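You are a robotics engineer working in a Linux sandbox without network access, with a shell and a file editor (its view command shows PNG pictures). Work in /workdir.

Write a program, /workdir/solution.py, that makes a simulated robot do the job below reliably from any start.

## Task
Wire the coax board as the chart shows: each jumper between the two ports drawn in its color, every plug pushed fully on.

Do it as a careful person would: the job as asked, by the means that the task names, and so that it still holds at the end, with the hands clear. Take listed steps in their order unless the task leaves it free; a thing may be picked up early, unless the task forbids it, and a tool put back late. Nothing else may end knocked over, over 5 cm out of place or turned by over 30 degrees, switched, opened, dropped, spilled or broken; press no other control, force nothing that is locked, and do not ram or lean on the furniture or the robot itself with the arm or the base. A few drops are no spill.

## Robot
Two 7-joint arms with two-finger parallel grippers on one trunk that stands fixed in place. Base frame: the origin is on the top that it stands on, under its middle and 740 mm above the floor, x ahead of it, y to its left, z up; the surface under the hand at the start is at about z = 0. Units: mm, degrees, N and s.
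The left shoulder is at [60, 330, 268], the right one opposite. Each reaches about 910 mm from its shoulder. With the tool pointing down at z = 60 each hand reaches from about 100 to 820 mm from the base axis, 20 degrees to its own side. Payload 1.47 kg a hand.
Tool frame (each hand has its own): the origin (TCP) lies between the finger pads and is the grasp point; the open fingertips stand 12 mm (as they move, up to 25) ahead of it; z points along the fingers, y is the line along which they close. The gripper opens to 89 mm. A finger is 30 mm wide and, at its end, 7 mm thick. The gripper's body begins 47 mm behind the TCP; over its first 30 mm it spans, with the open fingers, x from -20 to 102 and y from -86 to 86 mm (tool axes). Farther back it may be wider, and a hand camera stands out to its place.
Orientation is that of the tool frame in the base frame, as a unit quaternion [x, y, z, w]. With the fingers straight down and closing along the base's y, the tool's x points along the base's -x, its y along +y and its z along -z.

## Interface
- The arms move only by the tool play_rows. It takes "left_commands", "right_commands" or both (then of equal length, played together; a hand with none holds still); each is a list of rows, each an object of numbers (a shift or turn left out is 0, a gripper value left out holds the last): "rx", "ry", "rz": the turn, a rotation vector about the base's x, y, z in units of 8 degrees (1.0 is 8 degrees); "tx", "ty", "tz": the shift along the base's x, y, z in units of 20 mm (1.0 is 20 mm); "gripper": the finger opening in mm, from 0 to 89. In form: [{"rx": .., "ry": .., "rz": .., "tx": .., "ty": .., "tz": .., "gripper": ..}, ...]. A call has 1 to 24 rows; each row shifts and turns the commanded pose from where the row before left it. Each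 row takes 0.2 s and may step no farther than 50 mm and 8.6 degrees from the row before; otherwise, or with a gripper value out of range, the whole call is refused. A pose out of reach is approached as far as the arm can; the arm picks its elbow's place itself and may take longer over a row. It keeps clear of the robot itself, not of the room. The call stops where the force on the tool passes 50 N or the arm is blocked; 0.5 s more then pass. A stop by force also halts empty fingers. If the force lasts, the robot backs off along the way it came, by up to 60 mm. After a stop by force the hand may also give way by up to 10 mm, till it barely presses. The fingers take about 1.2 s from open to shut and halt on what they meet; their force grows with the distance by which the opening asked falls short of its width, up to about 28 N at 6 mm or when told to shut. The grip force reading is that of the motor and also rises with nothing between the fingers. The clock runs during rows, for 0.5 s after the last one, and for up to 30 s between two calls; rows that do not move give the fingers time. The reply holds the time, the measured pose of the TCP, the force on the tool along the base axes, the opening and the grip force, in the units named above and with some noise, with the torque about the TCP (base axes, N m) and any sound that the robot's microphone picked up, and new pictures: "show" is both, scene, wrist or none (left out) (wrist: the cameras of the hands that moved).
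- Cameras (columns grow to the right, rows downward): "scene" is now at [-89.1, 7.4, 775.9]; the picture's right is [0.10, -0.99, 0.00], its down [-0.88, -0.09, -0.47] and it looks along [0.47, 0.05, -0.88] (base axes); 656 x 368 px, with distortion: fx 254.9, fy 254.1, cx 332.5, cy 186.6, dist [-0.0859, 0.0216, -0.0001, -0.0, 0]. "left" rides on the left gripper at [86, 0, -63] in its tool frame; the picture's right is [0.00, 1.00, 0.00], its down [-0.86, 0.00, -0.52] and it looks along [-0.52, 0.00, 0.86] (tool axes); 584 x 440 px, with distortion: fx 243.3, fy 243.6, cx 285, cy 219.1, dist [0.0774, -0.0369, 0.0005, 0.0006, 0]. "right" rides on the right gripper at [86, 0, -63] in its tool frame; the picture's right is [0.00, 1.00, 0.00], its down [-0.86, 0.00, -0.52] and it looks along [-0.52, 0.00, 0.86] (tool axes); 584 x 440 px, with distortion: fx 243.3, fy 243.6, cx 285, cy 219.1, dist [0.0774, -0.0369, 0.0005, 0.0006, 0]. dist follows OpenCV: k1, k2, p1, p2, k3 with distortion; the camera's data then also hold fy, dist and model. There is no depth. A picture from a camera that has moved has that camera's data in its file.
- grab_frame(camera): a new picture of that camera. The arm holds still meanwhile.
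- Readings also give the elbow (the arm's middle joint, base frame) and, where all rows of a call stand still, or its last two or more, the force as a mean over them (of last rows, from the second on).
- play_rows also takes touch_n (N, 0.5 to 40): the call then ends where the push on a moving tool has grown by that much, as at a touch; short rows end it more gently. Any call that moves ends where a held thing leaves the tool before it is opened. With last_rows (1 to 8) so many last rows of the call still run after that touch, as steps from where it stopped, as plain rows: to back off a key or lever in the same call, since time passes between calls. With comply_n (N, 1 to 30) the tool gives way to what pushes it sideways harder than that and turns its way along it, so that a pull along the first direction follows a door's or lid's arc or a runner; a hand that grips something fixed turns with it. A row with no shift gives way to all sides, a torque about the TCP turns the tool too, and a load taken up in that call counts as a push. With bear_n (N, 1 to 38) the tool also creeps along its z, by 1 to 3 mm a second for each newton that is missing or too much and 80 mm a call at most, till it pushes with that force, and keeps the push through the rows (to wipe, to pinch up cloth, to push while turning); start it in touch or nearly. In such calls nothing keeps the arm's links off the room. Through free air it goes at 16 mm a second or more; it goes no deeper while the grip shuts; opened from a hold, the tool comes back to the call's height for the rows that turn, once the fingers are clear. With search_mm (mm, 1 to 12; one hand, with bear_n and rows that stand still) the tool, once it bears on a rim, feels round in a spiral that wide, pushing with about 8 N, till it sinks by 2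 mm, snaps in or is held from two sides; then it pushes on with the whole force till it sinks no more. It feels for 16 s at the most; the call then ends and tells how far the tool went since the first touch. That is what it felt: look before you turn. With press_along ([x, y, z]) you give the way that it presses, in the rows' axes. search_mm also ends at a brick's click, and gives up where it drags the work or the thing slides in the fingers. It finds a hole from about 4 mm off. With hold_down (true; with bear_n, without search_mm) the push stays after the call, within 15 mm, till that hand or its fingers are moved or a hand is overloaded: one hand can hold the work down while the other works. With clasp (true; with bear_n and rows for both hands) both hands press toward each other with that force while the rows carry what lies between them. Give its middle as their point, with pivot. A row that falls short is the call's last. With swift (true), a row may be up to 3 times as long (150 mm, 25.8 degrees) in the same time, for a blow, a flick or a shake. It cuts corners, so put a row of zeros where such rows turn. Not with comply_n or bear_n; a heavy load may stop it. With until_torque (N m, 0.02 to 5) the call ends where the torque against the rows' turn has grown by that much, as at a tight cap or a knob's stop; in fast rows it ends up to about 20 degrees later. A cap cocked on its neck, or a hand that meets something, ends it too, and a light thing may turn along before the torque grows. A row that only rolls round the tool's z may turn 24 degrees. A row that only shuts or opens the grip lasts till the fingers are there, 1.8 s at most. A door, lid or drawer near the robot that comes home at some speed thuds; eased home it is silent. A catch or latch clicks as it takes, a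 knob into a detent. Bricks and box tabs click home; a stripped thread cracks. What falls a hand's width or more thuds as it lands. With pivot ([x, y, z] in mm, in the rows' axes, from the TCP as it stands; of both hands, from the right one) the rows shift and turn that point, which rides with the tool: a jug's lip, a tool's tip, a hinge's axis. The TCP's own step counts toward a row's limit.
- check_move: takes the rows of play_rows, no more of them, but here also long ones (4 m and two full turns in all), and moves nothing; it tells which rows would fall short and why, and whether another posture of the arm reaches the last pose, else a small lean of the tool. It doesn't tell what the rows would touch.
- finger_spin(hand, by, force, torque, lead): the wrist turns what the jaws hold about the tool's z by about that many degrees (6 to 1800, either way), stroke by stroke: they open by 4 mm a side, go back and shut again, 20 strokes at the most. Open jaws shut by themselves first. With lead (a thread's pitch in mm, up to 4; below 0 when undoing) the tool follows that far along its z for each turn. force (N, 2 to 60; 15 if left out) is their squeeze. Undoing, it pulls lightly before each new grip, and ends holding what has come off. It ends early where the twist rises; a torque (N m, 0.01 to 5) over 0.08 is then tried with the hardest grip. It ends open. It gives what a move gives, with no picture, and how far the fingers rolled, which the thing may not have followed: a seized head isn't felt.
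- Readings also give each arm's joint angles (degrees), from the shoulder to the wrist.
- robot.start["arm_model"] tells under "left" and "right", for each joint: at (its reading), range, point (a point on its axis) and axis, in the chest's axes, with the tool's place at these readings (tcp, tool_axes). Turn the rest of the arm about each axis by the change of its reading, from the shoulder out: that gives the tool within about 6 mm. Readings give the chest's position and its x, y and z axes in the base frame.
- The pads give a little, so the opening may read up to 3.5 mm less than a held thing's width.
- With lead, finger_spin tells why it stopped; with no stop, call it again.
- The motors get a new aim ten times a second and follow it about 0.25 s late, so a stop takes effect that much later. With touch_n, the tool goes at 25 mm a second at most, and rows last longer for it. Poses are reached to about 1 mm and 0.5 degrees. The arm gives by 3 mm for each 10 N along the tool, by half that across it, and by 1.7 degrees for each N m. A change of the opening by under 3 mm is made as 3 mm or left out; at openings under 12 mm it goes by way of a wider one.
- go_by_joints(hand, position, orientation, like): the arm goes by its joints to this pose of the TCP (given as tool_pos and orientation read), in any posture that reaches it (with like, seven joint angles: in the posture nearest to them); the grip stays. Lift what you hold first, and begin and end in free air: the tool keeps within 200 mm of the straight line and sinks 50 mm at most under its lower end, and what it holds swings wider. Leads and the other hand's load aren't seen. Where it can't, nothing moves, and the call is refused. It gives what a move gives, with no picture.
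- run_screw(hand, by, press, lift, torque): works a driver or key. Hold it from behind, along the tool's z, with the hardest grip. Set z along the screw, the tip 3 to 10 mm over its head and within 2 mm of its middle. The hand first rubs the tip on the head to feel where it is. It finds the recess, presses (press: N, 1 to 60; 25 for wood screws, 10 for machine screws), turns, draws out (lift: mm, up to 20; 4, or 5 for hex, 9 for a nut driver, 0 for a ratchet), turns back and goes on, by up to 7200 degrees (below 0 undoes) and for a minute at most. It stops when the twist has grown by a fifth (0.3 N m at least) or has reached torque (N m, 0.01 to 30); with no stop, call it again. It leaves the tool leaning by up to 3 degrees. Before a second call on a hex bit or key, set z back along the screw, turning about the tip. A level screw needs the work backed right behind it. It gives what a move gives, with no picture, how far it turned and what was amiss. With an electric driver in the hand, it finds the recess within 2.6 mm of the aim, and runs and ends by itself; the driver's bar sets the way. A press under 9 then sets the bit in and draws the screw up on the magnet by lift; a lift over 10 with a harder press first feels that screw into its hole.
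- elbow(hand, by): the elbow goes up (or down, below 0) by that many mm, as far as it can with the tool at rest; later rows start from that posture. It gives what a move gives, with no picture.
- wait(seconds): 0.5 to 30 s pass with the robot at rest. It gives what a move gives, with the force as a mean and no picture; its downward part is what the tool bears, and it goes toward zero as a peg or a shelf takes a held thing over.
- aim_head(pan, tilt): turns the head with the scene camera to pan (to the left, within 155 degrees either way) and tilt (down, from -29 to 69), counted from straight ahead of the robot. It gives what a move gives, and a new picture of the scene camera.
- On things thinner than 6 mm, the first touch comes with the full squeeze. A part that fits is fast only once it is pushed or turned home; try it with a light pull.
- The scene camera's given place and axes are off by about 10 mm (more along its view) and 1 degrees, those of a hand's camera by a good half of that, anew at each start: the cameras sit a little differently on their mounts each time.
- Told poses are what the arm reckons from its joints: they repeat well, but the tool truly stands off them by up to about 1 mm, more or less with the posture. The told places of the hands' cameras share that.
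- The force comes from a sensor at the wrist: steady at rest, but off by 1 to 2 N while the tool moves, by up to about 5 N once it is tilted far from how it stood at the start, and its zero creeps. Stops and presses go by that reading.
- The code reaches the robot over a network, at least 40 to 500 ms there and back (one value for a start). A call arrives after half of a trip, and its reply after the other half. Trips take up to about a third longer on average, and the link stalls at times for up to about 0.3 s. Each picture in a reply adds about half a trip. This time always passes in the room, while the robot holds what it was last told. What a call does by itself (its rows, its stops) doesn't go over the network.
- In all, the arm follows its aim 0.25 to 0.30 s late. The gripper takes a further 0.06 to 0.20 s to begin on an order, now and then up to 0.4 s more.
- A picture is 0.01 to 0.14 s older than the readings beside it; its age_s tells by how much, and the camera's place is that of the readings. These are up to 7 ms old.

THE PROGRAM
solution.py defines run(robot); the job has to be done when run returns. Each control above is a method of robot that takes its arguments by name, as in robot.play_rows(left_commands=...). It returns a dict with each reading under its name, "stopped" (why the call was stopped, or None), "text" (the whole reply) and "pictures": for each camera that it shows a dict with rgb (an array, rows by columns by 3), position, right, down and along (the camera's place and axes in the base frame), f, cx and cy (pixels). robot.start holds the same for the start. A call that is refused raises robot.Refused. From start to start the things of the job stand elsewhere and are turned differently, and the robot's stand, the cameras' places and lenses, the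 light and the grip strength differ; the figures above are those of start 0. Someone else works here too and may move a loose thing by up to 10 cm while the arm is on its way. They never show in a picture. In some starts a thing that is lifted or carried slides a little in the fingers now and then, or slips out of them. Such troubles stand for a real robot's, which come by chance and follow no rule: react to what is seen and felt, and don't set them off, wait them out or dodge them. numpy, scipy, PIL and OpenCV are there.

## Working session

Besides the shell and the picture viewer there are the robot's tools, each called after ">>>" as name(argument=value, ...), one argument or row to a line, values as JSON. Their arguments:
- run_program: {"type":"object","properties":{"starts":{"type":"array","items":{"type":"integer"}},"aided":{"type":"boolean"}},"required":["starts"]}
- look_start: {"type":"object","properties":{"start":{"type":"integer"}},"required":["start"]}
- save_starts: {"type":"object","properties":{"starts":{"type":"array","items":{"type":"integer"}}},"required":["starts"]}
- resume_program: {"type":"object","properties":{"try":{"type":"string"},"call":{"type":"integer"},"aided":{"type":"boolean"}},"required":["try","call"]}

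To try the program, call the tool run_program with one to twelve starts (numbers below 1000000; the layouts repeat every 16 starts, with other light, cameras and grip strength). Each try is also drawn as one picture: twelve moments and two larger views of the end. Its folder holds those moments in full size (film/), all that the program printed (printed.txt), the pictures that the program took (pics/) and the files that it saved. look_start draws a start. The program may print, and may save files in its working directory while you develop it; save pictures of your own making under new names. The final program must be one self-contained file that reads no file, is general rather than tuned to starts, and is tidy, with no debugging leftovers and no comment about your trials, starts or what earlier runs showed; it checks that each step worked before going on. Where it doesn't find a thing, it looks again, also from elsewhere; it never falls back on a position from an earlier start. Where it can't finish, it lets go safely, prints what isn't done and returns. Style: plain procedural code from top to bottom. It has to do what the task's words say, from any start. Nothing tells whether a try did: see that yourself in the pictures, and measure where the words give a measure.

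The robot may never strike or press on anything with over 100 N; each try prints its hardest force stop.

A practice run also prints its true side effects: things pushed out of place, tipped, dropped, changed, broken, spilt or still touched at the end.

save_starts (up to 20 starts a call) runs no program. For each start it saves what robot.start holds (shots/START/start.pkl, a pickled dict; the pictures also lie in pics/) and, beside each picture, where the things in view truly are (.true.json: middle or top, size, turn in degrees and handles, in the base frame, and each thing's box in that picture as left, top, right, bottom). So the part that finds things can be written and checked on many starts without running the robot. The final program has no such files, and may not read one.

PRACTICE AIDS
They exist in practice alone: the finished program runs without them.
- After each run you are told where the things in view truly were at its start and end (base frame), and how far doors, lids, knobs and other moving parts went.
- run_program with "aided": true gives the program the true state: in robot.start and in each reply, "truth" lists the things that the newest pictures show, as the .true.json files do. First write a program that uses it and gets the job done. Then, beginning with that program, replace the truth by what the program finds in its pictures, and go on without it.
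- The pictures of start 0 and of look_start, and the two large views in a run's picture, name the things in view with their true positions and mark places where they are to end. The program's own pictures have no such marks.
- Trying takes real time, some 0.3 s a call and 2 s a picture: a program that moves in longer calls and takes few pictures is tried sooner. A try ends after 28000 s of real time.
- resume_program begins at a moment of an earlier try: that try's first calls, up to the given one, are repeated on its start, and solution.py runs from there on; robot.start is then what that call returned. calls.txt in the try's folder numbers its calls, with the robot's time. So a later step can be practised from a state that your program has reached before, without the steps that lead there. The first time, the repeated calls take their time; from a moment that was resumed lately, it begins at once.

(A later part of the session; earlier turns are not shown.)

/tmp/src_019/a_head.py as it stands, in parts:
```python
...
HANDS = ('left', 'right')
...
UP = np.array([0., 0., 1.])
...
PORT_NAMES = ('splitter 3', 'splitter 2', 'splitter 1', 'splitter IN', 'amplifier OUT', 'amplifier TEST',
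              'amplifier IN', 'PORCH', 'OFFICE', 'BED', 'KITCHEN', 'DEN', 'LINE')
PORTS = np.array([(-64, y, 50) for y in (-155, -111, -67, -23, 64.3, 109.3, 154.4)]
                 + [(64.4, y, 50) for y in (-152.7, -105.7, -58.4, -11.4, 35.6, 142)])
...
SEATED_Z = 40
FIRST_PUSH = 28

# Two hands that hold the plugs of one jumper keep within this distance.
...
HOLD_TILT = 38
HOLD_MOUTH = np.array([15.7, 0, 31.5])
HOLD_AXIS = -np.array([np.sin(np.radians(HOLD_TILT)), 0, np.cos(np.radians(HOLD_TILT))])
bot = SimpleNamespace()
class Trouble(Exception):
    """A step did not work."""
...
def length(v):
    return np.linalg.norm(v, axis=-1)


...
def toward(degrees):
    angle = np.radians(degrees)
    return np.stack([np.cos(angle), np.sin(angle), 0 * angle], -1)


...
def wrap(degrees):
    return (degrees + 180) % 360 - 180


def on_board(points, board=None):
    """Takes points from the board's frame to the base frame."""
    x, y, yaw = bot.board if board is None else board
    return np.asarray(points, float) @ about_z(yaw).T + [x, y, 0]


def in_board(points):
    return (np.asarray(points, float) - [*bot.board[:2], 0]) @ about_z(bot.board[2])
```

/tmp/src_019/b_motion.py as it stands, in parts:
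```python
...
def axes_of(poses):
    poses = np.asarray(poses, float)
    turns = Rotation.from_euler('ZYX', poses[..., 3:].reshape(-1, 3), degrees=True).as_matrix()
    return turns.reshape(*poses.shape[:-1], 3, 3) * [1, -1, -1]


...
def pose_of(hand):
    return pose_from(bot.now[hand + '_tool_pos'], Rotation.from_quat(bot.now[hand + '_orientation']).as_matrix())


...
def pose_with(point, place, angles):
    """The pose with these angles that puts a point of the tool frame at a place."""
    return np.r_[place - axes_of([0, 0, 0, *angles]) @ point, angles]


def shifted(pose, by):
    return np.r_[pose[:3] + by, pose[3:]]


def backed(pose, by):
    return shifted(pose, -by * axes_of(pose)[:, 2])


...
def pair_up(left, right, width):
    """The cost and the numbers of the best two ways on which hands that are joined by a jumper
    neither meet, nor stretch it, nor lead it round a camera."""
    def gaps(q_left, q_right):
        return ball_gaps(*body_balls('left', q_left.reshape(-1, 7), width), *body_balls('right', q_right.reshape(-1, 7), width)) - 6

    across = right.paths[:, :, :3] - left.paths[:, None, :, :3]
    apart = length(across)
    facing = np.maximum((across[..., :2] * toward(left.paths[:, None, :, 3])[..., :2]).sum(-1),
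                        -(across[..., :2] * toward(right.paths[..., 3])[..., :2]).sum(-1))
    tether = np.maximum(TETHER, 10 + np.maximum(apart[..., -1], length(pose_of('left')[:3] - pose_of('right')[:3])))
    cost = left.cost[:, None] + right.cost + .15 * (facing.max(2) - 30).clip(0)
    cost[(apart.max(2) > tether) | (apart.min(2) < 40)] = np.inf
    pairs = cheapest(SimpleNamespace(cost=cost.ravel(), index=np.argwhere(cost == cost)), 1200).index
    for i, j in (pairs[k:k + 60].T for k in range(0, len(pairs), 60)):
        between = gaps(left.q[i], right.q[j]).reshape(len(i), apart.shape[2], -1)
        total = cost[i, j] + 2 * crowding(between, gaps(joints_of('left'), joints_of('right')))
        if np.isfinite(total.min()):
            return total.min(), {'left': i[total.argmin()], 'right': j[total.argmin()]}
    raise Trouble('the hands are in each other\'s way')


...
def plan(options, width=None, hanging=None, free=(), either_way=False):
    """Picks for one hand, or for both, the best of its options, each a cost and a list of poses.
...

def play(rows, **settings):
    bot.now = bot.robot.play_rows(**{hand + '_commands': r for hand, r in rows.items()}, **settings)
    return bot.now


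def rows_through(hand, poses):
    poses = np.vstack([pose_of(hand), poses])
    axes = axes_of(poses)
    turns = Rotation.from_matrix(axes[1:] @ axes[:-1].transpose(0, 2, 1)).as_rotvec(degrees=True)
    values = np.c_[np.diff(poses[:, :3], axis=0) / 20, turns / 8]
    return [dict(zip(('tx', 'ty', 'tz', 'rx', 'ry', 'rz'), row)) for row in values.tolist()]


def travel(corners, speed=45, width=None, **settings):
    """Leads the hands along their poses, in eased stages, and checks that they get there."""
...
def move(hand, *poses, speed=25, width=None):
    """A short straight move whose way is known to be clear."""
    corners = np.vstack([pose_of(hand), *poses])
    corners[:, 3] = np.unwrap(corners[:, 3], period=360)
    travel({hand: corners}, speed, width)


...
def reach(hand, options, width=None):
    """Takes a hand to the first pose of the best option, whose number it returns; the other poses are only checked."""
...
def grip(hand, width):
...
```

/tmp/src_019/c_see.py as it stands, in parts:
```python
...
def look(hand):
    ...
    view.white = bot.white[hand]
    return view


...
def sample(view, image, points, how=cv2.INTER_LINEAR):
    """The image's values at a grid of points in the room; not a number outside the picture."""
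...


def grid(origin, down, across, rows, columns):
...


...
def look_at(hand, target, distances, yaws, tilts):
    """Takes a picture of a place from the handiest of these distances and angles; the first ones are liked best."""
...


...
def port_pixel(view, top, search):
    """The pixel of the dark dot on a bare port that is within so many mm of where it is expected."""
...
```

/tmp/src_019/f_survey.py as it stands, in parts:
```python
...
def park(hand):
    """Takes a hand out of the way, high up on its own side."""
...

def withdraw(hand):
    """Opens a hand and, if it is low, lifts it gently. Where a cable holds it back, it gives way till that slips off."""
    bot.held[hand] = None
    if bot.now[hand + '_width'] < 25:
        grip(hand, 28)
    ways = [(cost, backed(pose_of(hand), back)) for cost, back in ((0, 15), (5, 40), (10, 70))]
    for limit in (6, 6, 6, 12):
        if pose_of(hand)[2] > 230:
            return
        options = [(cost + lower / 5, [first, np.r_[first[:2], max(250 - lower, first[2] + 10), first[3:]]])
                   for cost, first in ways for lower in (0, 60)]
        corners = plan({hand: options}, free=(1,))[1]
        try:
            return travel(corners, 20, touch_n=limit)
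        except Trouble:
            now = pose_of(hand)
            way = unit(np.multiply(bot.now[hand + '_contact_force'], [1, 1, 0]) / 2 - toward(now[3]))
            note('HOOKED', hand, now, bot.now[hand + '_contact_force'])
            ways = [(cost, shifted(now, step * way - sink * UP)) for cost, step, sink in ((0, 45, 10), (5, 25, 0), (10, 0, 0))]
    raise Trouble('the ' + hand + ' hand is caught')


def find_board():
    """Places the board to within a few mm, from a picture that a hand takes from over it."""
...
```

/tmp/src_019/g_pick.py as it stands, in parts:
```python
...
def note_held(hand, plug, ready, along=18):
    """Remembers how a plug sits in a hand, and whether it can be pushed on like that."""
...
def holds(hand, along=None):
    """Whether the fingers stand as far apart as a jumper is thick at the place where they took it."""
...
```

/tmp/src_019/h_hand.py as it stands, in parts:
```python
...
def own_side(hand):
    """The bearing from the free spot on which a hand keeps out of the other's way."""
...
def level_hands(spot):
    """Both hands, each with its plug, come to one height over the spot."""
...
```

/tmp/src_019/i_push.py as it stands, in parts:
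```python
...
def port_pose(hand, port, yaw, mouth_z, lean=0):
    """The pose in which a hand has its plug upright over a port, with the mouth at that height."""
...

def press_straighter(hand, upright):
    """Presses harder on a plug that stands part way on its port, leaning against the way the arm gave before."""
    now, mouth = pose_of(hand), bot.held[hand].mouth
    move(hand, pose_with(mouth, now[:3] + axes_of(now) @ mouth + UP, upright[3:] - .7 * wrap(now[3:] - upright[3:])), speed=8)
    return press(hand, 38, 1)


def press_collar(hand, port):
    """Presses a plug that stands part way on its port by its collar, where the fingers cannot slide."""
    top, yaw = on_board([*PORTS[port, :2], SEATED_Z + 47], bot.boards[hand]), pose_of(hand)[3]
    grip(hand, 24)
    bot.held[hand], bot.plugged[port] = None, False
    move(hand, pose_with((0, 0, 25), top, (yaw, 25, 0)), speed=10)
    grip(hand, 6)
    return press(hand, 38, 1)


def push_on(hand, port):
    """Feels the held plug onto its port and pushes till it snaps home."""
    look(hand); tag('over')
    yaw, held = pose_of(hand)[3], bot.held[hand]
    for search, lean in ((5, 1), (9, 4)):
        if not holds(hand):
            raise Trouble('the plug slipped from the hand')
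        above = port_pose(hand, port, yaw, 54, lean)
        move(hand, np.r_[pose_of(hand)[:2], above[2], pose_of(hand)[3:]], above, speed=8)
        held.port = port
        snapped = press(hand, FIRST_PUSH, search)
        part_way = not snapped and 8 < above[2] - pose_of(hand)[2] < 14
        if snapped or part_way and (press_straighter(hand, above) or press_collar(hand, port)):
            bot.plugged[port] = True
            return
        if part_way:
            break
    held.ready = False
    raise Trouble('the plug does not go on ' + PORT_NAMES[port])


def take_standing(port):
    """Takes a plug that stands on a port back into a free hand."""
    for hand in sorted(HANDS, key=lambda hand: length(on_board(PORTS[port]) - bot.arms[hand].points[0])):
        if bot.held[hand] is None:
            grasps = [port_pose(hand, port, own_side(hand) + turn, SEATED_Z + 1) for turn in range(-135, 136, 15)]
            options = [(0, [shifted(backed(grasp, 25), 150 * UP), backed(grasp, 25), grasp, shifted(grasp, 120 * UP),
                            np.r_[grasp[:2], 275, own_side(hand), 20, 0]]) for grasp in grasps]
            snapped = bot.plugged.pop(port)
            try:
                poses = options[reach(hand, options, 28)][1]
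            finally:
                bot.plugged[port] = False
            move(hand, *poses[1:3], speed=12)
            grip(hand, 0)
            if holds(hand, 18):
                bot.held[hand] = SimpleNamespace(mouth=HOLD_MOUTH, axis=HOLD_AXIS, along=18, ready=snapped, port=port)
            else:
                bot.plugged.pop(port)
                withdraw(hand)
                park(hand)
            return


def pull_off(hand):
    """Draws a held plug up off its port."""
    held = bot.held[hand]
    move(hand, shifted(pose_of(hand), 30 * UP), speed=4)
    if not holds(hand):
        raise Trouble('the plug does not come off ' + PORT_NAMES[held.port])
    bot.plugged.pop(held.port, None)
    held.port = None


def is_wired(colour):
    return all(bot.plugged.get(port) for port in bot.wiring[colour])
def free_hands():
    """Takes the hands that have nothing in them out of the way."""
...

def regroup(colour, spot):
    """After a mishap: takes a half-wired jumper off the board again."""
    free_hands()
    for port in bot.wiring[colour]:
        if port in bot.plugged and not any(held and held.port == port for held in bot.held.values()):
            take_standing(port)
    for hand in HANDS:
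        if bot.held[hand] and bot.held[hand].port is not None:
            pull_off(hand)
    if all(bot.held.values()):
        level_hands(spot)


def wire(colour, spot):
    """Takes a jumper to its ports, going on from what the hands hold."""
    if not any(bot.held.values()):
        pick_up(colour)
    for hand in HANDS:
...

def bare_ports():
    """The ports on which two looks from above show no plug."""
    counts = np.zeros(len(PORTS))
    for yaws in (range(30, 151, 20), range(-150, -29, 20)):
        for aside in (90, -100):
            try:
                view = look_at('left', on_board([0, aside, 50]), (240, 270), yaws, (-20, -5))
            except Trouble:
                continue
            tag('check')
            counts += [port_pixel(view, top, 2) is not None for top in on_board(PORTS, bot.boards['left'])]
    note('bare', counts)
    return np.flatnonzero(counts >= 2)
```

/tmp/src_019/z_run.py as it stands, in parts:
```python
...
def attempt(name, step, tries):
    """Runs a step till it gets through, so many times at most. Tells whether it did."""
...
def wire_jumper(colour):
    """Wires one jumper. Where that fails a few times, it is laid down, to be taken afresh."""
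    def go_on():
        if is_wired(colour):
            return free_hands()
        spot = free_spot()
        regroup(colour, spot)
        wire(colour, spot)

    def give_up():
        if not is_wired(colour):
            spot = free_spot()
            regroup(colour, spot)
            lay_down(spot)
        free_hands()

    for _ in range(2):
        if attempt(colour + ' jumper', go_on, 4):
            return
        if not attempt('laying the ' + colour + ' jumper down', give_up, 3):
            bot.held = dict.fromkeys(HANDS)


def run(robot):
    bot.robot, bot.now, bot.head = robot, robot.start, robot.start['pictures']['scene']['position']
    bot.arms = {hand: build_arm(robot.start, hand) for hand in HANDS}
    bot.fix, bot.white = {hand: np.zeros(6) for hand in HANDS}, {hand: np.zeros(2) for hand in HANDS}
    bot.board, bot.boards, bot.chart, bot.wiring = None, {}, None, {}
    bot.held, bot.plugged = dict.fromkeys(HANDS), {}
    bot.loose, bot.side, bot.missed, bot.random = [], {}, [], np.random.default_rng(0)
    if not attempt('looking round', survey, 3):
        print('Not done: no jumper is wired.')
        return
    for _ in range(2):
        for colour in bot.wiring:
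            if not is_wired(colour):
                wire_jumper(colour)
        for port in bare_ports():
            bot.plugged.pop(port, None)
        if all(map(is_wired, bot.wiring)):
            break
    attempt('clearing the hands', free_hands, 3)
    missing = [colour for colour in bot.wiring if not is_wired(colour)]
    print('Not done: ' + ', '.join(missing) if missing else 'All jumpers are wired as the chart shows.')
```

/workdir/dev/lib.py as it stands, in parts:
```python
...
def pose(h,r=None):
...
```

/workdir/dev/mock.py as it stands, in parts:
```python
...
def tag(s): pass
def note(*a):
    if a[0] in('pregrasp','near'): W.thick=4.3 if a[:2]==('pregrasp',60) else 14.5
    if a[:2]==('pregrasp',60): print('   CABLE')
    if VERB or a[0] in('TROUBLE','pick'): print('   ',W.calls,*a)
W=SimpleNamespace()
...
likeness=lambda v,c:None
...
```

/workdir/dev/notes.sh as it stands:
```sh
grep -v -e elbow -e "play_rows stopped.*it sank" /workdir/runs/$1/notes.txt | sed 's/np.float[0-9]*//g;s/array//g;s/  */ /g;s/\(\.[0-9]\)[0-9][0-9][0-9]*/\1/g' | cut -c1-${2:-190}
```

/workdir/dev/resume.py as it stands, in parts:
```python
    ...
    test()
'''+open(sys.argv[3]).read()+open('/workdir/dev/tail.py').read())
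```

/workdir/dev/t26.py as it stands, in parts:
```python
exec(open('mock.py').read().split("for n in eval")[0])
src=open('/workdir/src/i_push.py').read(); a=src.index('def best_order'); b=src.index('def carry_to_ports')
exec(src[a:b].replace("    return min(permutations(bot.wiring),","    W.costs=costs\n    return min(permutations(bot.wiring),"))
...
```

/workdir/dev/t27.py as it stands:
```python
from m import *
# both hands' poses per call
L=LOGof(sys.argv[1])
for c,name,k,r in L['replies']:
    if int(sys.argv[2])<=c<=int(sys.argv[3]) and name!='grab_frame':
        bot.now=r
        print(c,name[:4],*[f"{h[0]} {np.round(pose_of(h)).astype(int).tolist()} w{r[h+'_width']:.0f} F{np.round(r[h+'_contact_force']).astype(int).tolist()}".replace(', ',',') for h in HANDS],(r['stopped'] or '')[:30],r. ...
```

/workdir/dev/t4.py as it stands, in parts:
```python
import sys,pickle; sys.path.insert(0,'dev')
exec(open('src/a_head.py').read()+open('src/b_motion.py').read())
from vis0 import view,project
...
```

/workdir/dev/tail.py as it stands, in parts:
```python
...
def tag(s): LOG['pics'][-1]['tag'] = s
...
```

>>> resume_program(
  try="019_start68",
  call=151,
)

```text
start 68: the program ran to its end; ended at 483 s after 12 calls; force stops 0; side effects: cx orange lead is still touched; picture: runs/022_start68/film.png
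truly, at the start (base frame, mm): orange coax jumper middle [96.0, -56.0, 3.0]; orange coax plug middle [123.0, 47.0, 7.0], turned 49.0 degrees; orange coax plug middle [165.0, 25.0, 7.0], turned 3.0 degrees; white coax jumper middle [330.0, 655.0, 3.0]; white coax plug middle [283.0, 560.0, 7.0], turned -4.0 degrees; white coax plug middle [329.0, 549.0, 7.0], turned 162.0 degrees; red coax jumper middle [98.0, 559.0, 3.0]; red coax plug middle [127.0, 456.0, 7.0], turned 48.0 degrees; red coax plug middle [169.0, 479.0, 7.0], turned -158.0 degrees; blue coax jumper middle [237.0, -132.0, 3.0]; blue coax plug middle [221.0, -27.0, 7.0], turned 39.0 degrees; blue coax plug middle [269.0, -30.0, 7.0], turned 7.0 degrees; green coax jumper middle [474.0, 581.0, 3.0]; green coax plug middle [413.0, 493.0, 7.0], turned -12.0 degrees; green coax plug middle [458.0, 476.0, 7.0], turned 153.0 degrees; wiring chart middle [605.0, 340.0, 133.0], turned -93.0 degrees
truly, at the end (base frame, mm): orange coax jumper middle [301.0, 397.0, 157.0]; orange coax plug middle [380.0, 389.0, 59.0], turned 76.0 degrees; orange coax plug middle [252.0, 403.0, 59.0], turned -30.0 degrees; white coax jumper middle [194.0, 266.0, 105.0]; white coax plug middle [252.0, 226.0, 59.0], turned -43.0 degrees; white coax plug middle [252.0, 313.0, 59.0], turned 132.0 degrees; red coax jumper middle [98.0, 559.0, 3.0]; red coax plug middle [127.0, 456.0, 7.0], turned 48.0 degrees; red coax plug middle [169.0, 479.0, 7.0], turned -158.0 degrees; blue coax jumper middle [237.0, -132.0, 3.0]; blue coax plug middle [221.0, -27.0, 7.0], turned 39.0 degrees; blue coax plug middle [269.0, -30.0, 7.0], turned 7.0 degrees; green coax jumper middle [474.0, 581.0, 3.0]; green coax plug middle [413.0, 493.0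, 7.0], turned -12.0 degrees; green coax plug middle [458.0, 476.0, 7.0], turned 153.0 degrees; wiring chart middle [605.0, 340.0, 133.0], turned -93.0 degrees
 [256. 419. 186.  79.  40.  -0.] F [-0.1, 0.3, -0.8] T [-0.14, -0.07, 0.01] 27.9  
 [256. 419. 186.  79.   0.   0.] F [0.0, 0.1, -0.3] T [-0.01, -0.04, 0.02] 27.9  
 [255. 418. 207.  79.  -0.   1.] F [0.1, 0.2, -5.3] T [0.04, 0.02, 0.03] 27.9  stopped in row 4 (le
```

```bash
cd /workdir/dev; python3 vt.py 022_start68 0 99 3 .85 x
```

```text
6
```

View /workdir/dev/a.png

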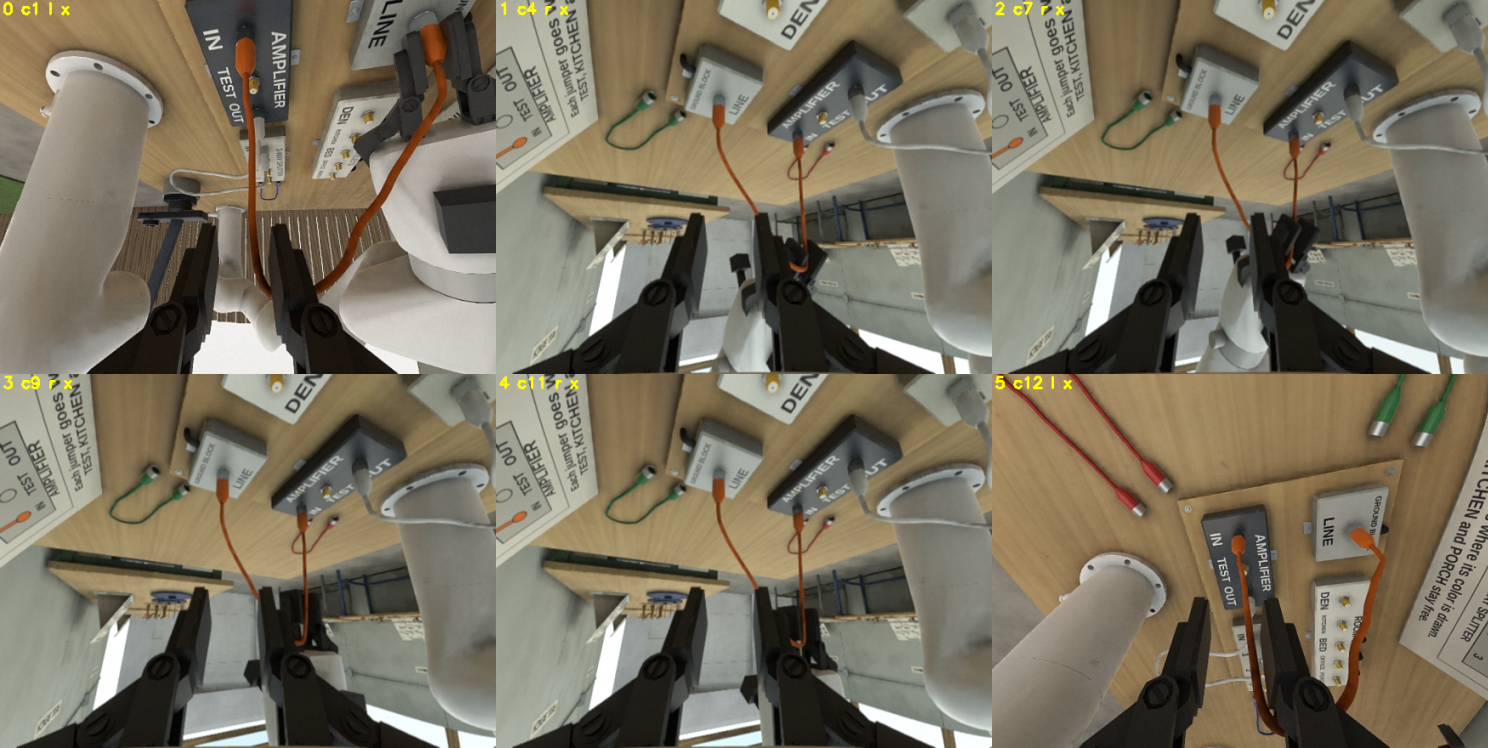

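```bash
cd /workdir/dev; cat > x2.py <<'E'
def show(hand, what=''):
    print(what, pose_of(hand).round(0), 'F', bot.now[hand + '_contact_force'], 'T', bot.now[hand + '_wrist_torque'], bot.now[hand + '_width'], bot.now.get('heard') or '', (bot.now['stopped'] or '')[:20])
def test():
    hand = 'left'; bot.plugged[12] = True; bot.held = dict.fromkeys(HANDS)
    start = pose_of(hand)
    low = shifted(start, -70 * UP); out = shifted(low, 80 * toward(start[3]))
    for goal in (low, out, np.r_[out[:2], 260, out[3:]]):
        try: travel({hand: np.array([pose_of(hand), goal])}, 20, touch_n=8)
        except Trouble: pass
        show(hand); look('left'); tag('x')
E
python3 resume.py 019_start68 151 x2.py; python3 t27.py 018_start55 153 162
```

```text
state of call 147 over {4: True, 3: True, 6: True} {'left': (True, 6), 'right': (True, None)}
153 play l [254,317,73,65,38,0] w14 F[0,0,1] r [257,220,74,-50,38,-1] w14 F[0,1,2] stopped in row 3 (right hand): snap
154 play l [254,317,73,65,38,0] w28 F[0,0,1] r [257,220,74,-50,38,0] w14 F[0,1,1]  
155 play l [271,355,186,65,39,0] w28 F[-1,-3,-4] r [257,220,74,-50,38,-1] w14 F[0,1,1]  
156 play l [271,355,186,65,39,0] w28 F[-1,-3,-4] r [257,220,74,-50,38,-1] w28 F[0,1,1]  
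157 play l [271,355,186,65,39,0] w28 F[-1,-3,-4] r [285,188,190,-50,38,0] w28 F[0,1,1]  
158 play l [258,326,208,68,41,10] w28 F[0,1,-1] r [285,188,190,-50,38,0] w28 F[0,1,1] stopped in row 7 (left hand):  
159 go_b l [258,326,208,68,41,10] w28 F[0,0,-1] r [285,188,189,-50,38,0] w28 F[0,1,1]  
160 play l [242,347,214,72,47,14] w28 F[1,-2,-4] r [284,188,189,-50,38,-1] w28 F[0,1,0] stopped in row 5 (left hand):  
161 play l [255,331,233,76,45,16] w28 F[18,10,16] r [284,188,189,-50,38,0] w28 F[0,1,1] stopped in row 6 (left hand):  pop, thud
162 play l [359,392,415,77,0,1] w28 F[0,0,0] r [284,188,189,-50,38,-1] w28 F[0,1,1]  
```

>>> resume_program(
  try="019_start68",
  call=151,
)

```text
start 68: the program ran to its end; ended at 482 s after 6 calls; force stops 0; side effects: cx orange lead a is still touched; picture: runs/023_start68/film.png
truly, at the start (base frame, mm): orange coax jumper middle [96.0, -56.0, 3.0]; orange coax plug middle [123.0, 47.0, 7.0], turned 49.0 degrees; orange coax plug middle [165.0, 25.0, 7.0], turned 3.0 degrees; white coax jumper middle [330.0, 655.0, 3.0]; white coax plug middle [283.0, 560.0, 7.0], turned -4.0 degrees; white coax plug middle [329.0, 549.0, 7.0], turned 162.0 degrees; red coax jumper middle [98.0, 559.0, 3.0]; red coax plug middle [127.0, 456.0, 7.0], turned 48.0 degrees; red coax plug middle [169.0, 479.0, 7.0], turned -158.0 degrees; blue coax jumper middle [237.0, -132.0, 3.0]; blue coax plug middle [221.0, -27.0, 7.0], turned 39.0 degrees; blue coax plug middle [269.0, -30.0, 7.0], turned 7.0 degrees; green coax jumper middle [474.0, 581.0, 3.0]; green coax plug middle [413.0, 493.0, 7.0], turned -12.0 degrees; green coax plug middle [458.0, 476.0, 7.0], turned 153.0 degrees; wiring chart middle [605.0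, 340.0, 133.0], turned -93.0 degrees
truly, at the end (base frame, mm): orange coax jumper middle [324.0, 446.0, 126.0]; orange coax plug middle [380.0, 389.0, 59.0], turned 76.0 degrees; orange coax plug middle [252.0, 403.0, 59.0], turned -30.0 degrees; white coax jumper middle [194.0, 266.0, 105.0]; white coax plug middle [252.0, 226.0, 59.0], turned -43.0 degrees; white coax plug middle [252.0, 313.0, 59.0], turned 132.0 degrees; red coax jumper middle [98.0, 559.0, 3.0]; red coax plug middle [127.0, 456.0, 7.0], turned 48.0 degrees; red coax plug middle [169.0, 479.0, 7.0], turned -158.0 degrees; blue coax jumper middle [237.0, -132.0, 3.0]; blue coax plug middle [221.0, -27.0, 7.0], turned 39.0 degrees; blue coax plug middle [269.0, -30.0, 7.0], turned 7.0 degrees; green coax jumper middle [474.0, 581.0, 3.0]; green coax plug middle [413.0, 493.0, 7.0], turned -12.0 degrees; green coax plug middle [458.0, 476.0, 7.0], turned 153.0 degrees; wiring chart middle [605.0, 340.0, 133.0], turned -93.0 degrees
 [255. 418. 146.  79.  40.  -0.] F [0.0, 0.2, -0.7] T [-0.13, -0.06, 0.0] 27.9  
 [270. 497. 146.  79.  40.  -0.] F [0.0, 0.2, -1.0] T [-0.14, -0.05, -0.02] 27.9  
 [270. 497. 260.  80.  40.  -0.] F [0.0, 0.3, -1.0] T [-0.14, -0.05, -0.01] 27.9
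```

```bash
cd /workdir && python3 - <<'E'
import re
def sub(f, a, b):
    s=open('src/'+f).read(); assert s.count(a)==1,(f,a,s.count(a)); open('src/'+f,'w').write(s.replace(a,b))
def func(f, name, new):
    s=open('src/'+f).read(); m=re.search(r'^def '+name+r'\(.*?(?=^def |^# ----|\Z)',s,re.S|re.M); assert m,name
    open('src/'+f,'w').write(s[:m.start()]+(new.strip('\n')+'\n\n\n' if new else '')+s[m.end():])
sub('a_head.py','FIRST_PUSH = 28\n','')
sub('b_motion.py','''    cost = left.cost[:, None] + right.cost + .15 * (facing.max(2) - 30).clip(0)
''','''    cost = left.cost[:, None] + right.cost
    if all(held is None or held.ready for held in bot.held.values()):
        cost += .15 * (facing.max(2) - 30).clip(0)
''')
sub('b_motion.py','''**settings)
    return bot.now
''','''**settings)
    bot.popped |= heard('pop')
    return bot.now


def heard(sound):
    return sound in str(bot.now.get('heard'))
''')
sub('b_motion.py','''def rows_through(hand, poses):
    poses = np.vstack([pose_of(hand), poses])
''','''def rows_through(hand, poses, start=None):
    poses = np.vstack([pose_of(hand) if start is None else start, poses])
''')
func('f_survey.py','withdraw','''
def withdraw(hand):
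    """Opens a hand and, if it is low, draws it back and up gently. Where a cable holds it, it sinks and slips out level."""
    bot.held[hand] = None
    if bot.now[hand + '_width'] < 25:
        grip(hand, 28)
    now = pose_of(hand)
    if now[2] > 230:
        return
    ways = [(cost, now, backed(now, back)) for cost, back in ((0, 70), (8, 40), (16, 15))]
    for turn in (0, 180, 90, -90, 0):
        options = [(cost + lower / 8, [low, out, np.r_[out[:2], max(250 - lower, out[2] + 10), out[3:]]])
                   for cost, low, out in ways for lower in (0, 60)]
        corners = plan({hand: options}, free=(2,))[1]
        try:
            return travel(corners, 20, touch_n=8)
        except Trouble:
            now = pose_of(hand)
            note('HOOKED', hand, now, bot.now[hand + '_contact_force'])
            low = np.r_[now[:2], min(now[2], 140), now[3:]]
            ways = [(cost, low, shifted(low, step * toward(now[3] + turn))) for cost, step in ((0, 80), (15, 45), (30, 0))]
    raise Trouble('the ' + hand + ' hand is caught')
''')
func('i_push.py','press','''
def mouth_of(hand, pose):
    return pose[:3] + axes_of(pose) @ bot.held[hand].mouth


def push_home(hand, upright, unloaded):
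    """Pushes a plug that has found its port till it snaps home, and tells whether it did.

    Under the load the arm gives sideways and leans, which would jam the plug: each step takes that out.
    """
    aim, mouth = pose_of(hand), bot.held[hand].mouth
    for _ in range(25):
        force, now = bot.now[hand + '_contact_force'] - unloaded, pose_of(hand)
        if force[2] > 36 or mouth_of(hand, now)[2] < SEATED_Z - 5:
            break
        last, aim = aim, pose_with(mouth, mouth_of(hand, aim) + np.r_[.25 * force[:2], -3], aim[3:] + .7 * wrap(upright - now[3:]))
        play({hand: rows_through(hand, [aim], last) + [{}] * 2})
        trace.append(f"{mouth_of(hand, pose_of(hand))[2]:.0f}:{length((bot.now[hand + '_contact_force'] - unloaded)[:2]):.0f}/{(bot.now[hand + '_contact_force'] - unloaded)[2]:.0f}")
        if heard('snap') or bot.now['stopped']:
            break
    snapped, now = heard('snap'), pose_of(hand)
    note('home', hand, snapped, ' '.join(trace)); trace.clear()
    if not bot.now['stopped']:
        now[3] = aim[3] + wrap(now[3] - aim[3])
        play({hand: rows_through(hand, np.linspace(aim, now, 4)[1:], aim)})
    return snapped
''')
func('i_push.py','press_straighter','')
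func('i_push.py','press_collar','')
func('i_push.py','push_on','''
def push_on(hand, port):
    """Feels the held plug onto its port and pushes it home."""
    look(hand); tag('over')
    yaw, held = pose_of(hand)[3], bot.held[hand]
    for search, lean in ((5, 1), (9, 3)):
        if not holds(hand):
            raise Trouble('the plug slipped from the hand')
        above = port_pose(hand, port, yaw, 54, lean)
        move(hand, np.r_[pose_of(hand)[:2], above[2], pose_of(hand)[3:]], above, speed=8)
        held.port, unloaded = port, np.array(bot.now[hand + '_contact_force'])
        play({hand: [{}] * 3}, bear_n=10, search_mm=search, press_along=[0, 0, -1])
        note('push', hand, search, mouth_of(hand, pose_of(hand)), pose_of(hand)[3:], bot.now[hand + '_width'], bot.now.get('heard'), bot.now[hand + '_contact_force'])
        entered = SEATED_Z < mouth_of(hand, pose_of(hand))[2] < 48.5
        if heard('snap') or entered and push_home(hand, above[3:] + [0, lean - 1, 0], unloaded):
            bot.plugged[port] = True
            return
        look(hand); tag('pushed')
    held.ready = False
    raise Trouble('the plug does not go on ' + PORT_NAMES[port])
''')
func('i_push.py','take_standing','''
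def take_standing(port):
    """Takes a plug that stands on a port back into a free hand. Where none gets there, the other hand is freed."""
    choices = list(product(range(-135, 136, 15), (HOLD_TILT, 25, 12)))
    snapped = bot.plugged.pop(port)
    for hand in sorted((hand for hand in HANDS if not bot.held[hand]), key=lambda hand: length(on_board(PORTS[port]) - bot.arms[hand].points[0])):
        plug, options = SimpleNamespace(mouth=on_board([*PORTS[port, :2], SEATED_Z + 1], bot.boards[hand]), axis=UP), []
        for turn, tilt in choices:
            grasp = pose_with(HOLD_MOUTH + 18 * HOLD_AXIS, plug.mouth + 18 * UP, (own_side(hand) + turn, tilt, 0))
            options.append((.05 * abs(turn) + .3 * (HOLD_TILT - tilt),
                            [shifted(backed(grasp, 40), 130 * UP), backed(grasp, 40), grasp, shifted(grasp, 120 * UP)]))
        with suppress(Trouble):
            choice = reach(hand, options, 28)
            move(hand, *options[choice][1][1:3], speed=12)
            grip(hand, 0)
            if holds(hand, 18):
                note_held(hand, plug, snapped and choices[choice][1] == HOLD_TILT)
                bot.held[hand].port = port
                return
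        withdraw(hand)
        park(hand)
    bot.plugged[port], bot.popped = False, True
    for hand in HANDS:
        if bot.held[hand]:
            pull_off(hand)
            withdraw(hand)
    raise Trouble('the plug on ' + PORT_NAMES[port] + ' could not be taken')
''')
func('i_push.py','pull_off','''
def pull_off(hand):
    """Draws a held plug up off its port, if it is on one."""
    held = bot.held[hand]
    if held.port is not None:
        move(hand, shifted(pose_of(hand), 30 * UP), speed=4)
        if not holds(hand):
            raise Trouble('the plug does not come off ' + PORT_NAMES[held.port])
        bot.plugged.pop(held.port, None)
        held.port = None
''')
func('i_push.py','regroup','''
def regroup(colour, spot):
    """After a mishap: takes a half-wired jumper off the board again, and brings the hands that hold it in order."""
    free_hands()
    for port in bot.wiring[colour]:
        if port in bot.plugged and not any(held and held.port == port for held in bot.held.values()):
            take_standing(port)
    for hand in HANDS:
        if bot.held[hand]:
            pull_off(hand)
    if all(bot.held.values()):
        try:
            level_hands(spot)
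        except Trouble:
            withdraw(min(HANDS, key=lambda hand: pose_of(hand)[2]))
            free_hands()
''')
func('i_push.py','bare_ports','''
def port_vote(view, like, port):
    """1 where a picture shows a plug of the right colour on a port, -1 where it shows the port bare, else 0."""
    top = on_board(PORTS[port], bot.boards['left'])
    if port_pixel(view, top, 2) is not None:
        return -1
    boot = np.concatenate([grid(top + [-3, -3, rise], (3, 0, 0), (0, 3, 0), 3, 3) for rise in (8, 16)])
    return int(np.nan_to_num(sample(view, like, boot)).mean() > .55)


def check_plugs():
    """Looks at the board from as many sides as it takes, and forgets the plugs that are not on their ports."""
    free_hands()
    votes = dict.fromkeys(bot.plugged, 0)
    for middle, aside in product((90, -90, 0, 180, 45, -45), (90, -100)):
        if all(abs(vote) >= 2 for port, vote in votes.items() if PORTS[port, 1] * aside > 0):
            continue
        with suppress(Trouble):
            view = look_at('left', on_board([0, aside, 50]), (240, 270), range(middle - 40, middle + 41, 20), (-20, -5))
            tag('check')
            for colour, ports in bot.wiring.items():
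                like = likeness(view, colour)
                for port in set(ports) & set(votes):
                    votes[port] += port_vote(view, like, port)
    note('votes', votes)
    bot.plugged, bot.popped = {port: home for port, home in bot.plugged.items() if votes[port] >= 0}, False
''')
s=open('src/i_push.py').read().rstrip('\n')+'\n\n\n'; open('src/i_push.py','w').write(s)
sub('z_run.py','''    bot.held, bot.plugged = dict.fromkeys(HANDS), {}
''','''    bot.held, bot.plugged, bot.popped = dict.fromkeys(HANDS), {}, False
''')
s=open('src/z_run.py').read(); a=s.index("    for _ in range(2):\n        for colour in bot.wiring:"); b=s.index("    attempt('clearing the hands'")
s=s[:a]+'''    failures = dict.fromkeys(bot.wiring, 0)
    for _ in range(12):
        due = [colour for colour in bot.wiring if not is_wired(colour) and failures[colour] < 2]
        if not due:
            break
        colour = min(due, key=failures.get)
        wire_jumper(colour)
        failures[colour] += not is_wired(colour)
        if bot.popped or len(due) == 1:
            attempt('checking the plugs', check_plugs, 2)
'''+s[b:]
open('src/z_run.py','w').write(s)
s=open('dev/tail.py').read(); open('dev/tail.py','w').write(s.replace("def note(*a):","trace = []\ndef note(*a):"))
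E
cat dev/mock.py
```

```text
import sys,glob,pickle,time,traceback as _tb
exec(''.join(open(f).read() for f in sorted(glob.glob('/workdir/src/[a-z]_*.py'))))
np.set_printoptions(precision=0,suppress=True,linewidth=170)
LAY=pickle.load(open('/workdir/dev/layouts.pkl','rb'))
VERB=len(sys.argv)>4
def tag(s): pass
def note(*a):
    if a[0] in('pregrasp','near'): W.thick=4.3 if a[:2]==('pregrasp',60) else 14.5
    if a[:2]==('pregrasp',60): print('   CABLE')
    if VERB or a[0] in('TROUBLE','pick'): print('   ',W.calls,*a)
W=SimpleNamespace()
def mk(middle,axis): axis=unit(axis); return SimpleNamespace(mouth=middle-19*axis,axis=axis,middle=np.array(middle,float),match=.9,fit=.95)
def lay(c,ax):
    ax=unit([*ax[:2],0]); s=np.cross(UP,ax)
    return [mk(np.r_[c[:2],7.4]+k*23*s,ax) for k in(-1,1)]
class Robot:
    class Refused(Exception): pass
    def __init__(s,n,seed,slip):
        s.start=pickle.load(open(f'/workdir/shots/{n}/start.pkl','rb')); s.now=dict(s.start,stopped=None,text=''); W.rng=np.random.default_rng(seed); s.slip=slip
        l=LAY[n]; W.board=l['board']; y=l['chart']['yaw']+90; W.chart=np.r_[l['chart']['centre'][:2]-97*toward(y)[:2],y]; W.calls=0; W.rows=0; W.J={}; W.colour=None; W.maxq=np.zeros((2,7)); W.mingap=99; W.off=W.rng.uniform(-18,18,3)
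        for c,(mid,ps) in l['J'].items():
            if mid is not None and len(ps)==2: m=(ps[0]+ps[1])/2; W.J[c]=lay(m+(W.rng.uniform(-25,25,3) if seed else 0),np.array(mid)-m)
            else: W.J[c]=lay(on_board([W.rng.uniform(-60,120),260,0],W.board),toward(W.board[2]+W.rng.uniform(60,120)))
    def wait(s,seconds): return s.now
    def go_by_joints(s,hand,position,orientation,like):
        bot.now=s.now; W.calls+=1; W.rows+=10
        if abs(s.now[hand+'_joint angles'][2])>130: raise s.Refused()
        tcp,fr=forward(bot.arms[hand],np.radians(like)[None])[:2]
        if length(tcp[0]-position)>8: print('   badlike',np.array(like),np.array(s.now[hand+'_joint angles'])); return s.now
        s.now=dict(s.now,**{hand+'_joint angles':np.array(like)}); return s.now
    def elbow(s,hand,by):
        return s.now
        bot.now=s.now; arm=bot.arms[hand]; q=joints_of(hand)[None]; W.calls+=1; W.rows+=10
        for _ in range(400):
            tcp,fr,pts,ax,_=forward(arm,q); J=np.concatenate([np.cross(ax,tcp[:,None]-pts)/300,ax],2)[0].T; nv=np.linalg.svd(J)[2][-1]
            g=np.cross(ax[0,:3],pts[0,3]-pts[0,:3])[:,2]@nv[:3]
            q2=q+.01*np.sign(g)*nv
            if abs(g)<8 or ((q2<arm.limits[:,0]+.1)|(q2>arm.limits[:,1]-.1)).any(): break
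            q=q2
        s.now=dict(s.now,**{hand+'_joint angles':np.degrees(q[0])}); return s.now
    def grab_frame(s,camera):
        p=pose_of(camera); A=axes_of(p); pic=dict(s.start['pictures'][camera]); pic.update(position=p[:3]+A@CAMERA,right=A@[0,1,0],down=A@[-.86,0,-.52],along=A@[-.52,0,.86])
        return dict(s.now,pictures={camera:pic})
    def play_rows(s,**k):
        W.calls+=1; now=dict(s.now,stopped=None,heard=None); bot.now=s.now
        for i,h in enumerate(HANDS):
            rows=k.get(h+'_commands')
            if not rows: continue
            assert len(rows)<=24; W.rows+=len(rows)+3
            p=pose_of(h); pos,A,poses=p[:3].copy(),axes_of(p),[]
            for r in rows:
                t=np.array([r.get(a,0) for a in('tx','ty','tz')])*20; w=np.array([r.get(a,0) for a in('rx','ry','rz')])*8
                assert length(t)<=50 and length(w)<=8.6,(t,w)
                pos=pos+t; A=Rotation.from_rotvec(w,degrees=True).as_matrix()@A; poses.append(pose_from(pos,A))
                if 'gripper' in r:
                    if r['gripper']<10:
                        now[h+'_width']=W.thick
                        if W.colour and not bot.held[OTHER[h]]: W.J[W.colour]=[]
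                    else: now[h+'_width']=r['gripper']
            if 'bear_n' in k:
                ok=W.rng.random()>8*s.slip; poses=[shifted(p,-(13 if ok else 7)*UP)]; now['heard']='snap' if ok else None; now['stopped']='sank'
            q,miss=follow(h,np.array([poses+poses[-1:]])); tcp,fr=forward(bot.arms[h],q[0,-1:])[:2]
            if miss[0]>8 and os.environ.get('MISS'): print(np.c_[np.array(poses),np.degrees(q[0,:-1])]); sys.exit()
            if miss[0]>8: print('   miss',h,miss,p,poses[-1],np.degrees(q[0,-1]),[f.name for f in _tb.extract_stack()][-6:-3])
            lim=bot.arms[h].limits
            if ((q[0]<lim[:,0])|(q[0]>lim[:,1])).any(): print('   LIMIT',h,np.degrees(q[0,-1]),[f.name for f in _tb.extract_stack()][-5:-2])
            W.maxq[i]=np.maximum(W.maxq[i],np.degrees(np.abs(q[0]).max(0)))
            now[h+'_tool_pos']=poses[-1][:3]; now[h+'_orientation']=Rotation.from_matrix(axes_of(poses[-1])).as_quat(); now[h+'_joint angles']=np.degrees(q[0,-1])
            if bot.held[h] and len(rows)>3 and now[h+'_width']>3 and W.rng.random()<s.slip:
                now[h+'_width']=0; now['stopped']='slipped'
                if not(bot.held[OTHER[h]] and now[OTHER[h]+'_width']>3): W.J[W.colour]=lay(np.r_[poses[-1][:2],0]+W.rng.uniform(-60,60,3),toward(W.rng.uniform(0,360)))
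        s.now=now; return now
match_board=lambda v:(1,W.board)
match_chart=lambda v:(1,W.chart)
read_chart=lambda v,c:dict(orange=[6,12],white=[3,4],red=[2,8],blue=[1,11],green=[0,9])
fit_camera=lambda p,g:(np.r_[W.board,np.zeros(6)],np.array([5]*len(p)))
white_of=lambda v:np.zeros(2)
likeness=lambda v,c:None

def fit_plug(v,l,g,*a,**k): return mk(g.mouth+19*g.axis,g.axis)
def inview(v,p):
    u=project(v,p.middle); return 10<u[0]<574 and 10<u[1]<330 and unit(p.middle-v.place)[2]<-.45 and not behind_chart(v,p.middle)
lying_plugs=lambda v,c:[p for p in W.J[c] if inview(v,p)]
def plugs_in(views,c,near,within):
    W.colour=c
    for h in HANDS:
        if bot.held[h]:
            p=pose_of(h); return [mk(p[:3]+hang_offset(h,p[3:])+W.off,UP+np.r_[W.rng.normal(0,.17,2),0])]
    return [p for p in W.J[c] if length(p.middle-near)<within and all(inview(v,p) for v in views)]
exec(open('/workdir/dev/mock_extra.py').read())
_ld=lay_down
def lay_down(spot):
    had=any(bot.held.values()); _ld(spot)
    if had: W.J[W.colour]=lay(np.r_[spot[:2],0]+W.rng.uniform(-40,40,3),toward(W.rng.uniform(0,360)))

for n in eval(sys.argv[1]):
  for seed in eval(sys.argv[2]):
    t=time.time(); r=Robot(n,seed,float(sys.argv[3]))
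    try: run(r)
    except Exception: print(_tb.format_exc()[-700:])
    print(n,seed,'seated',sum(bot.plugged.values()),'calls',W.calls,'sim',round(W.rows*.2),'cpu',round(time.time()-t),free_spot(),W.maxq[0],W.maxq[1],flush=True)
```

```bash
cd /workdir && python3 - <<'E'
def sub(f, a, b):
    s=open(f).read(); assert s.count(a)==1,(f,a,s.count(a)); open(f,'w').write(s.replace(a,b))
sub('src/i_push.py','''                bot.held[hand].port = port
                return
        withdraw(hand)
        park(hand)
    bot.plugged[port], bot.popped = False, True
''','''                bot.held[hand].port = port
            return free_hands()
        free_hands()
    bot.plugged[port] = False
''')
sub('dev/mock.py',"ok=W.rng.random()>8*s.slip; poses=[shifted(p,-(13 if ok else 7)*UP)]; now['heard']='snap' if ok else None; now['stopped']='sank'",
 "ok=W.rng.random()>16*s.slip; poses=[shifted(p,-(9.5 if ok else 17)*UP)]; now['stopped']='sank'\n            elif _tb.extract_stack()[-3].name=='push_home':\n                poses=[p]; now['heard']='snap' if W.rng.random()<.4 else None")
sub('dev/mock.py',"likeness=lambda v,c:None\n","likeness=lambda v,c:None\ntrace=[]\nport_vote=lambda v,l,port:int(length(in_board(v.place)[:2]-PORTS[port,:2])<260)\n")
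E
cat dev/mock_extra.py; cd dev; cat > x3.py <<'E'
def test():
    bot.plugged[6] = True
    push_on('right', 12)
    bot.held = dict.fromkeys(HANDS)
    free_hands()
    check_plugs()
    bot.plugged.pop(12)
    bot.plugged[12] = False
    wire_jumper('orange')
    check_plugs()
E
python3 resume.py 019_start72 144 x3.py
```

```text
import os
cable_above=lambda v,l,p: p.mouth+42*p.axis+np.arange(15)[:,None]*12*unit(p.axis+UP)+np.outer(np.sin(np.arange(15)/5),np.r_[W.rng.uniform(-45,45,2),0])*(os.environ.get('BOW','1')=='1')
finger_room=lambda *a:(0,np.zeros(3))
port_pixel=lambda *a:None
if os.environ.get('WHY'):
    _plan,_follow,_bg=plan,follow,body_gaps
    def follow(hand,paths):
        q,miss=_follow(hand,paths); W.F.append((hand,q,miss,paths)); return q,miss
    def body_gaps(hand,q,*a):
        g=_bg(hand,q,*a)
        if len(g)>12: W.G.append((hand,g))
        return g
    W.F=[];W.G=[];W.said=0
    def plan(*a,**k):
        W.F=[];W.G=[]
        try: return _plan(*a,**k)
        except Trouble as t:
            if W.said!=id(W.rng) and _tb.extract_stack()[-3].name not in ('look_at','look_twice'):
                W.said=id(W.rng); print('WHY',t,[f.name for f in _tb.extract_stack()][-3:-1])
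                for h in HANDS: print('  ',h,pose_of(h),np.array(bot.now[h+'_joint angles']))
                for h,q,miss,paths in W.F[:len(a[0])]:
                    lim=bot.arms[h].limits; sp=np.degrees(np.minimum(q-lim[:,0],lim[:,1]-q)).min(1)
                    ok=(miss<4)&(sp>12).all(1)
                    print('  ',h,'n',len(q),'ok',ok.sum(),'miss',(miss>4).sum(),'limit hits',(sp<12).sum(0),end=' ')
                    k=(miss+(12-sp).clip(0).sum(1)).argmin(); e=length(forward(bot.arms[h],q[k])[0]-paths[k,:,:3]); st=e.argmax() if miss[k]>4 else np.minimum(q[k]-lim[:,0],lim[:,1]-q[k]).min(1).argmin(); print(round(miss[k]),st,len(e),paths[k,st],np.degrees(q[k,st]))
                for h,g in W.G[-len(a[0]):]:
                    n=W.F[-1][1].shape[1]
                    if len(g)%n: continue
                    g=g.reshape(-1,n,g.shape[-1]); k=g.min((1,2)).argmax(); st,b=np.unravel_index(g[k].argmin(),g[k].shape)
                    print('  ',h,'gaps n',len(g),'best',g[k].min().round(),'step',st,'/',n,'ball',b)
            raise
state of call 143 over {4: True, 3: True, 6: True} {'left': (True, 6), 'right': (True, None)}
```

>>> resume_program(
  try="019_start72",
  call=144,
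)

```text
start 72: the program ran to its end; ended at 653 s after 102 calls; force stops 0; side effects: none; picture: runs/024_start72/film.png
truly, at the start (base frame, mm): orange coax jumper middle [102.0, -98.0, 3.0]; orange coax plug middle [107.0, 8.0, 7.0], turned 61.0 degrees; orange coax plug middle [153.0, -5.0, 7.0], turned 14.0 degrees; white coax jumper middle [292.0, 581.0, 3.0]; white coax plug middle [286.0, 474.0, 7.0], turned 19.0 degrees; white coax plug middle [333.0, 482.0, 7.0], turned -176.0 degrees; blue coax jumper middle [439.0, -71.0, 3.0]; blue coax plug middle [363.0, 3.0, 7.0], turned 76.0 degrees; blue coax plug middle [403.0, 30.0, 7.0], turned 44.0 degrees; green coax jumper middle [380.0, 658.0, 3.0]; green coax plug middle [364.0, 553.0, 7.0], turned 14.0 degrees; green coax plug middle [412.0, 556.0, 7.0], turned 179.0 degrees; wiring chart middle [614.0, 245.0, 133.0], turned -86.0 degrees
truly, at the end (base frame, mm): orange coax jumper middle [317.0, 438.0, 63.0]; orange coax plug middle [380.0, 390.0, 59.0], turned 138.0 degrees; orange coax plug middle [252.0, 403.0, 59.0], turned -34.0 degrees; white coax jumper middle [194.0, 267.0, 94.0]; white coax plug middle [252.0, 226.0, 59.0], turned -81.0 degrees; white coax plug middle [252.0, 313.0, 59.0], turned 131.0 degrees; red coax jumper middle [92.0, 503.0, 3.0]; red coax plug middle [119.0, 400.0, 7.0], turned 47.0 degrees; red coax plug middle [162.0, 422.0, 7.0], turned -159.0 degrees; blue coax jumper middle [439.0, -71.0, 3.0]; blue coax plug middle [363.0, 3.0, 7.0], turned 76.0 degrees; blue coax plug middle [403.0, 30.0, 7.0], turned 44.0 degrees; green coax jumper middle [380.0, 658.0, 3.0]; green coax plug middle [364.0, 553.0, 7.0], turned 14.0 degrees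; green coax plug middle [412.0, 556.0, 7.0], turned 179.0 degrees; wiring chart middle [614.0, 245.0, 133.0], turned -86.0 degrees
```

```bash
cd /workdir/dev; sh notes.sh 024_start72 170
```

```text
[3 384s] push right 5 [380.51 389.73 44.37] [-63.08 39.66 2.53] 14.7 None [0.3, -0.5, 1.0]
[11 392s] play_rows stopped: None heard: snap
[11 393s] home right True 44:4/4 44:1/6 44:4/10 44:6/13 44:3/15 44:5/18 43:3/20 39:1/18
[33 456s] votes {4: 2, 3: 4, 6: 3, 12: 3}
[44 495s] play_rows stopped: None heard: pop
[45 498s] play_rows stopped: None heard: pop
[56 532s] hang right [ 307.69 -111.72 69.95] [318.5 -50.2 357.2 79.86 24.59 -0.05] [(([320.31, -61.55, 62.26]), ([ 0.83, -0. , 0.56]), (0.72), (0.8))]
[56 532s] near -65 10.1
[58 537s] hang3 [ 0.27 -0.08 0.16] [ 0.79 -0.1 0.6 ] 0.7 0.7
[60 541s] took 14.1 28.5
[62 546s] ports [252.97 408.32 75.3 80. 38.51 0. ] [382.33 385.09 73.54 -65. 37.95 0. ]
[68 568s] push left 5 [251.94 401.61 45.65] [81.36 37.94 1.58] 13.4 None [-0.4, 0.5, 0.4]
[71 570s] play_rows stopped: None heard: snap
[71 571s] home left True 46:3/12 44:2/14 41:3/16
[75 584s] push right 5 [381.17 387.74 45.26] [-64.56 37.05 0.61] 13.4 None [0.1, -0.4, 0.4]
[83 592s] play_rows stopped: None heard: snap
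[83 593s] home right True 45:3/4 45:5/8 45:4/10 45:2/12 45:3/15 44:5/18 44:2/19 40:0/18
[102 653s] votes {4: 3, 3: 3, 6: 2, 12: 2}
[102 653s] cpu 6
```

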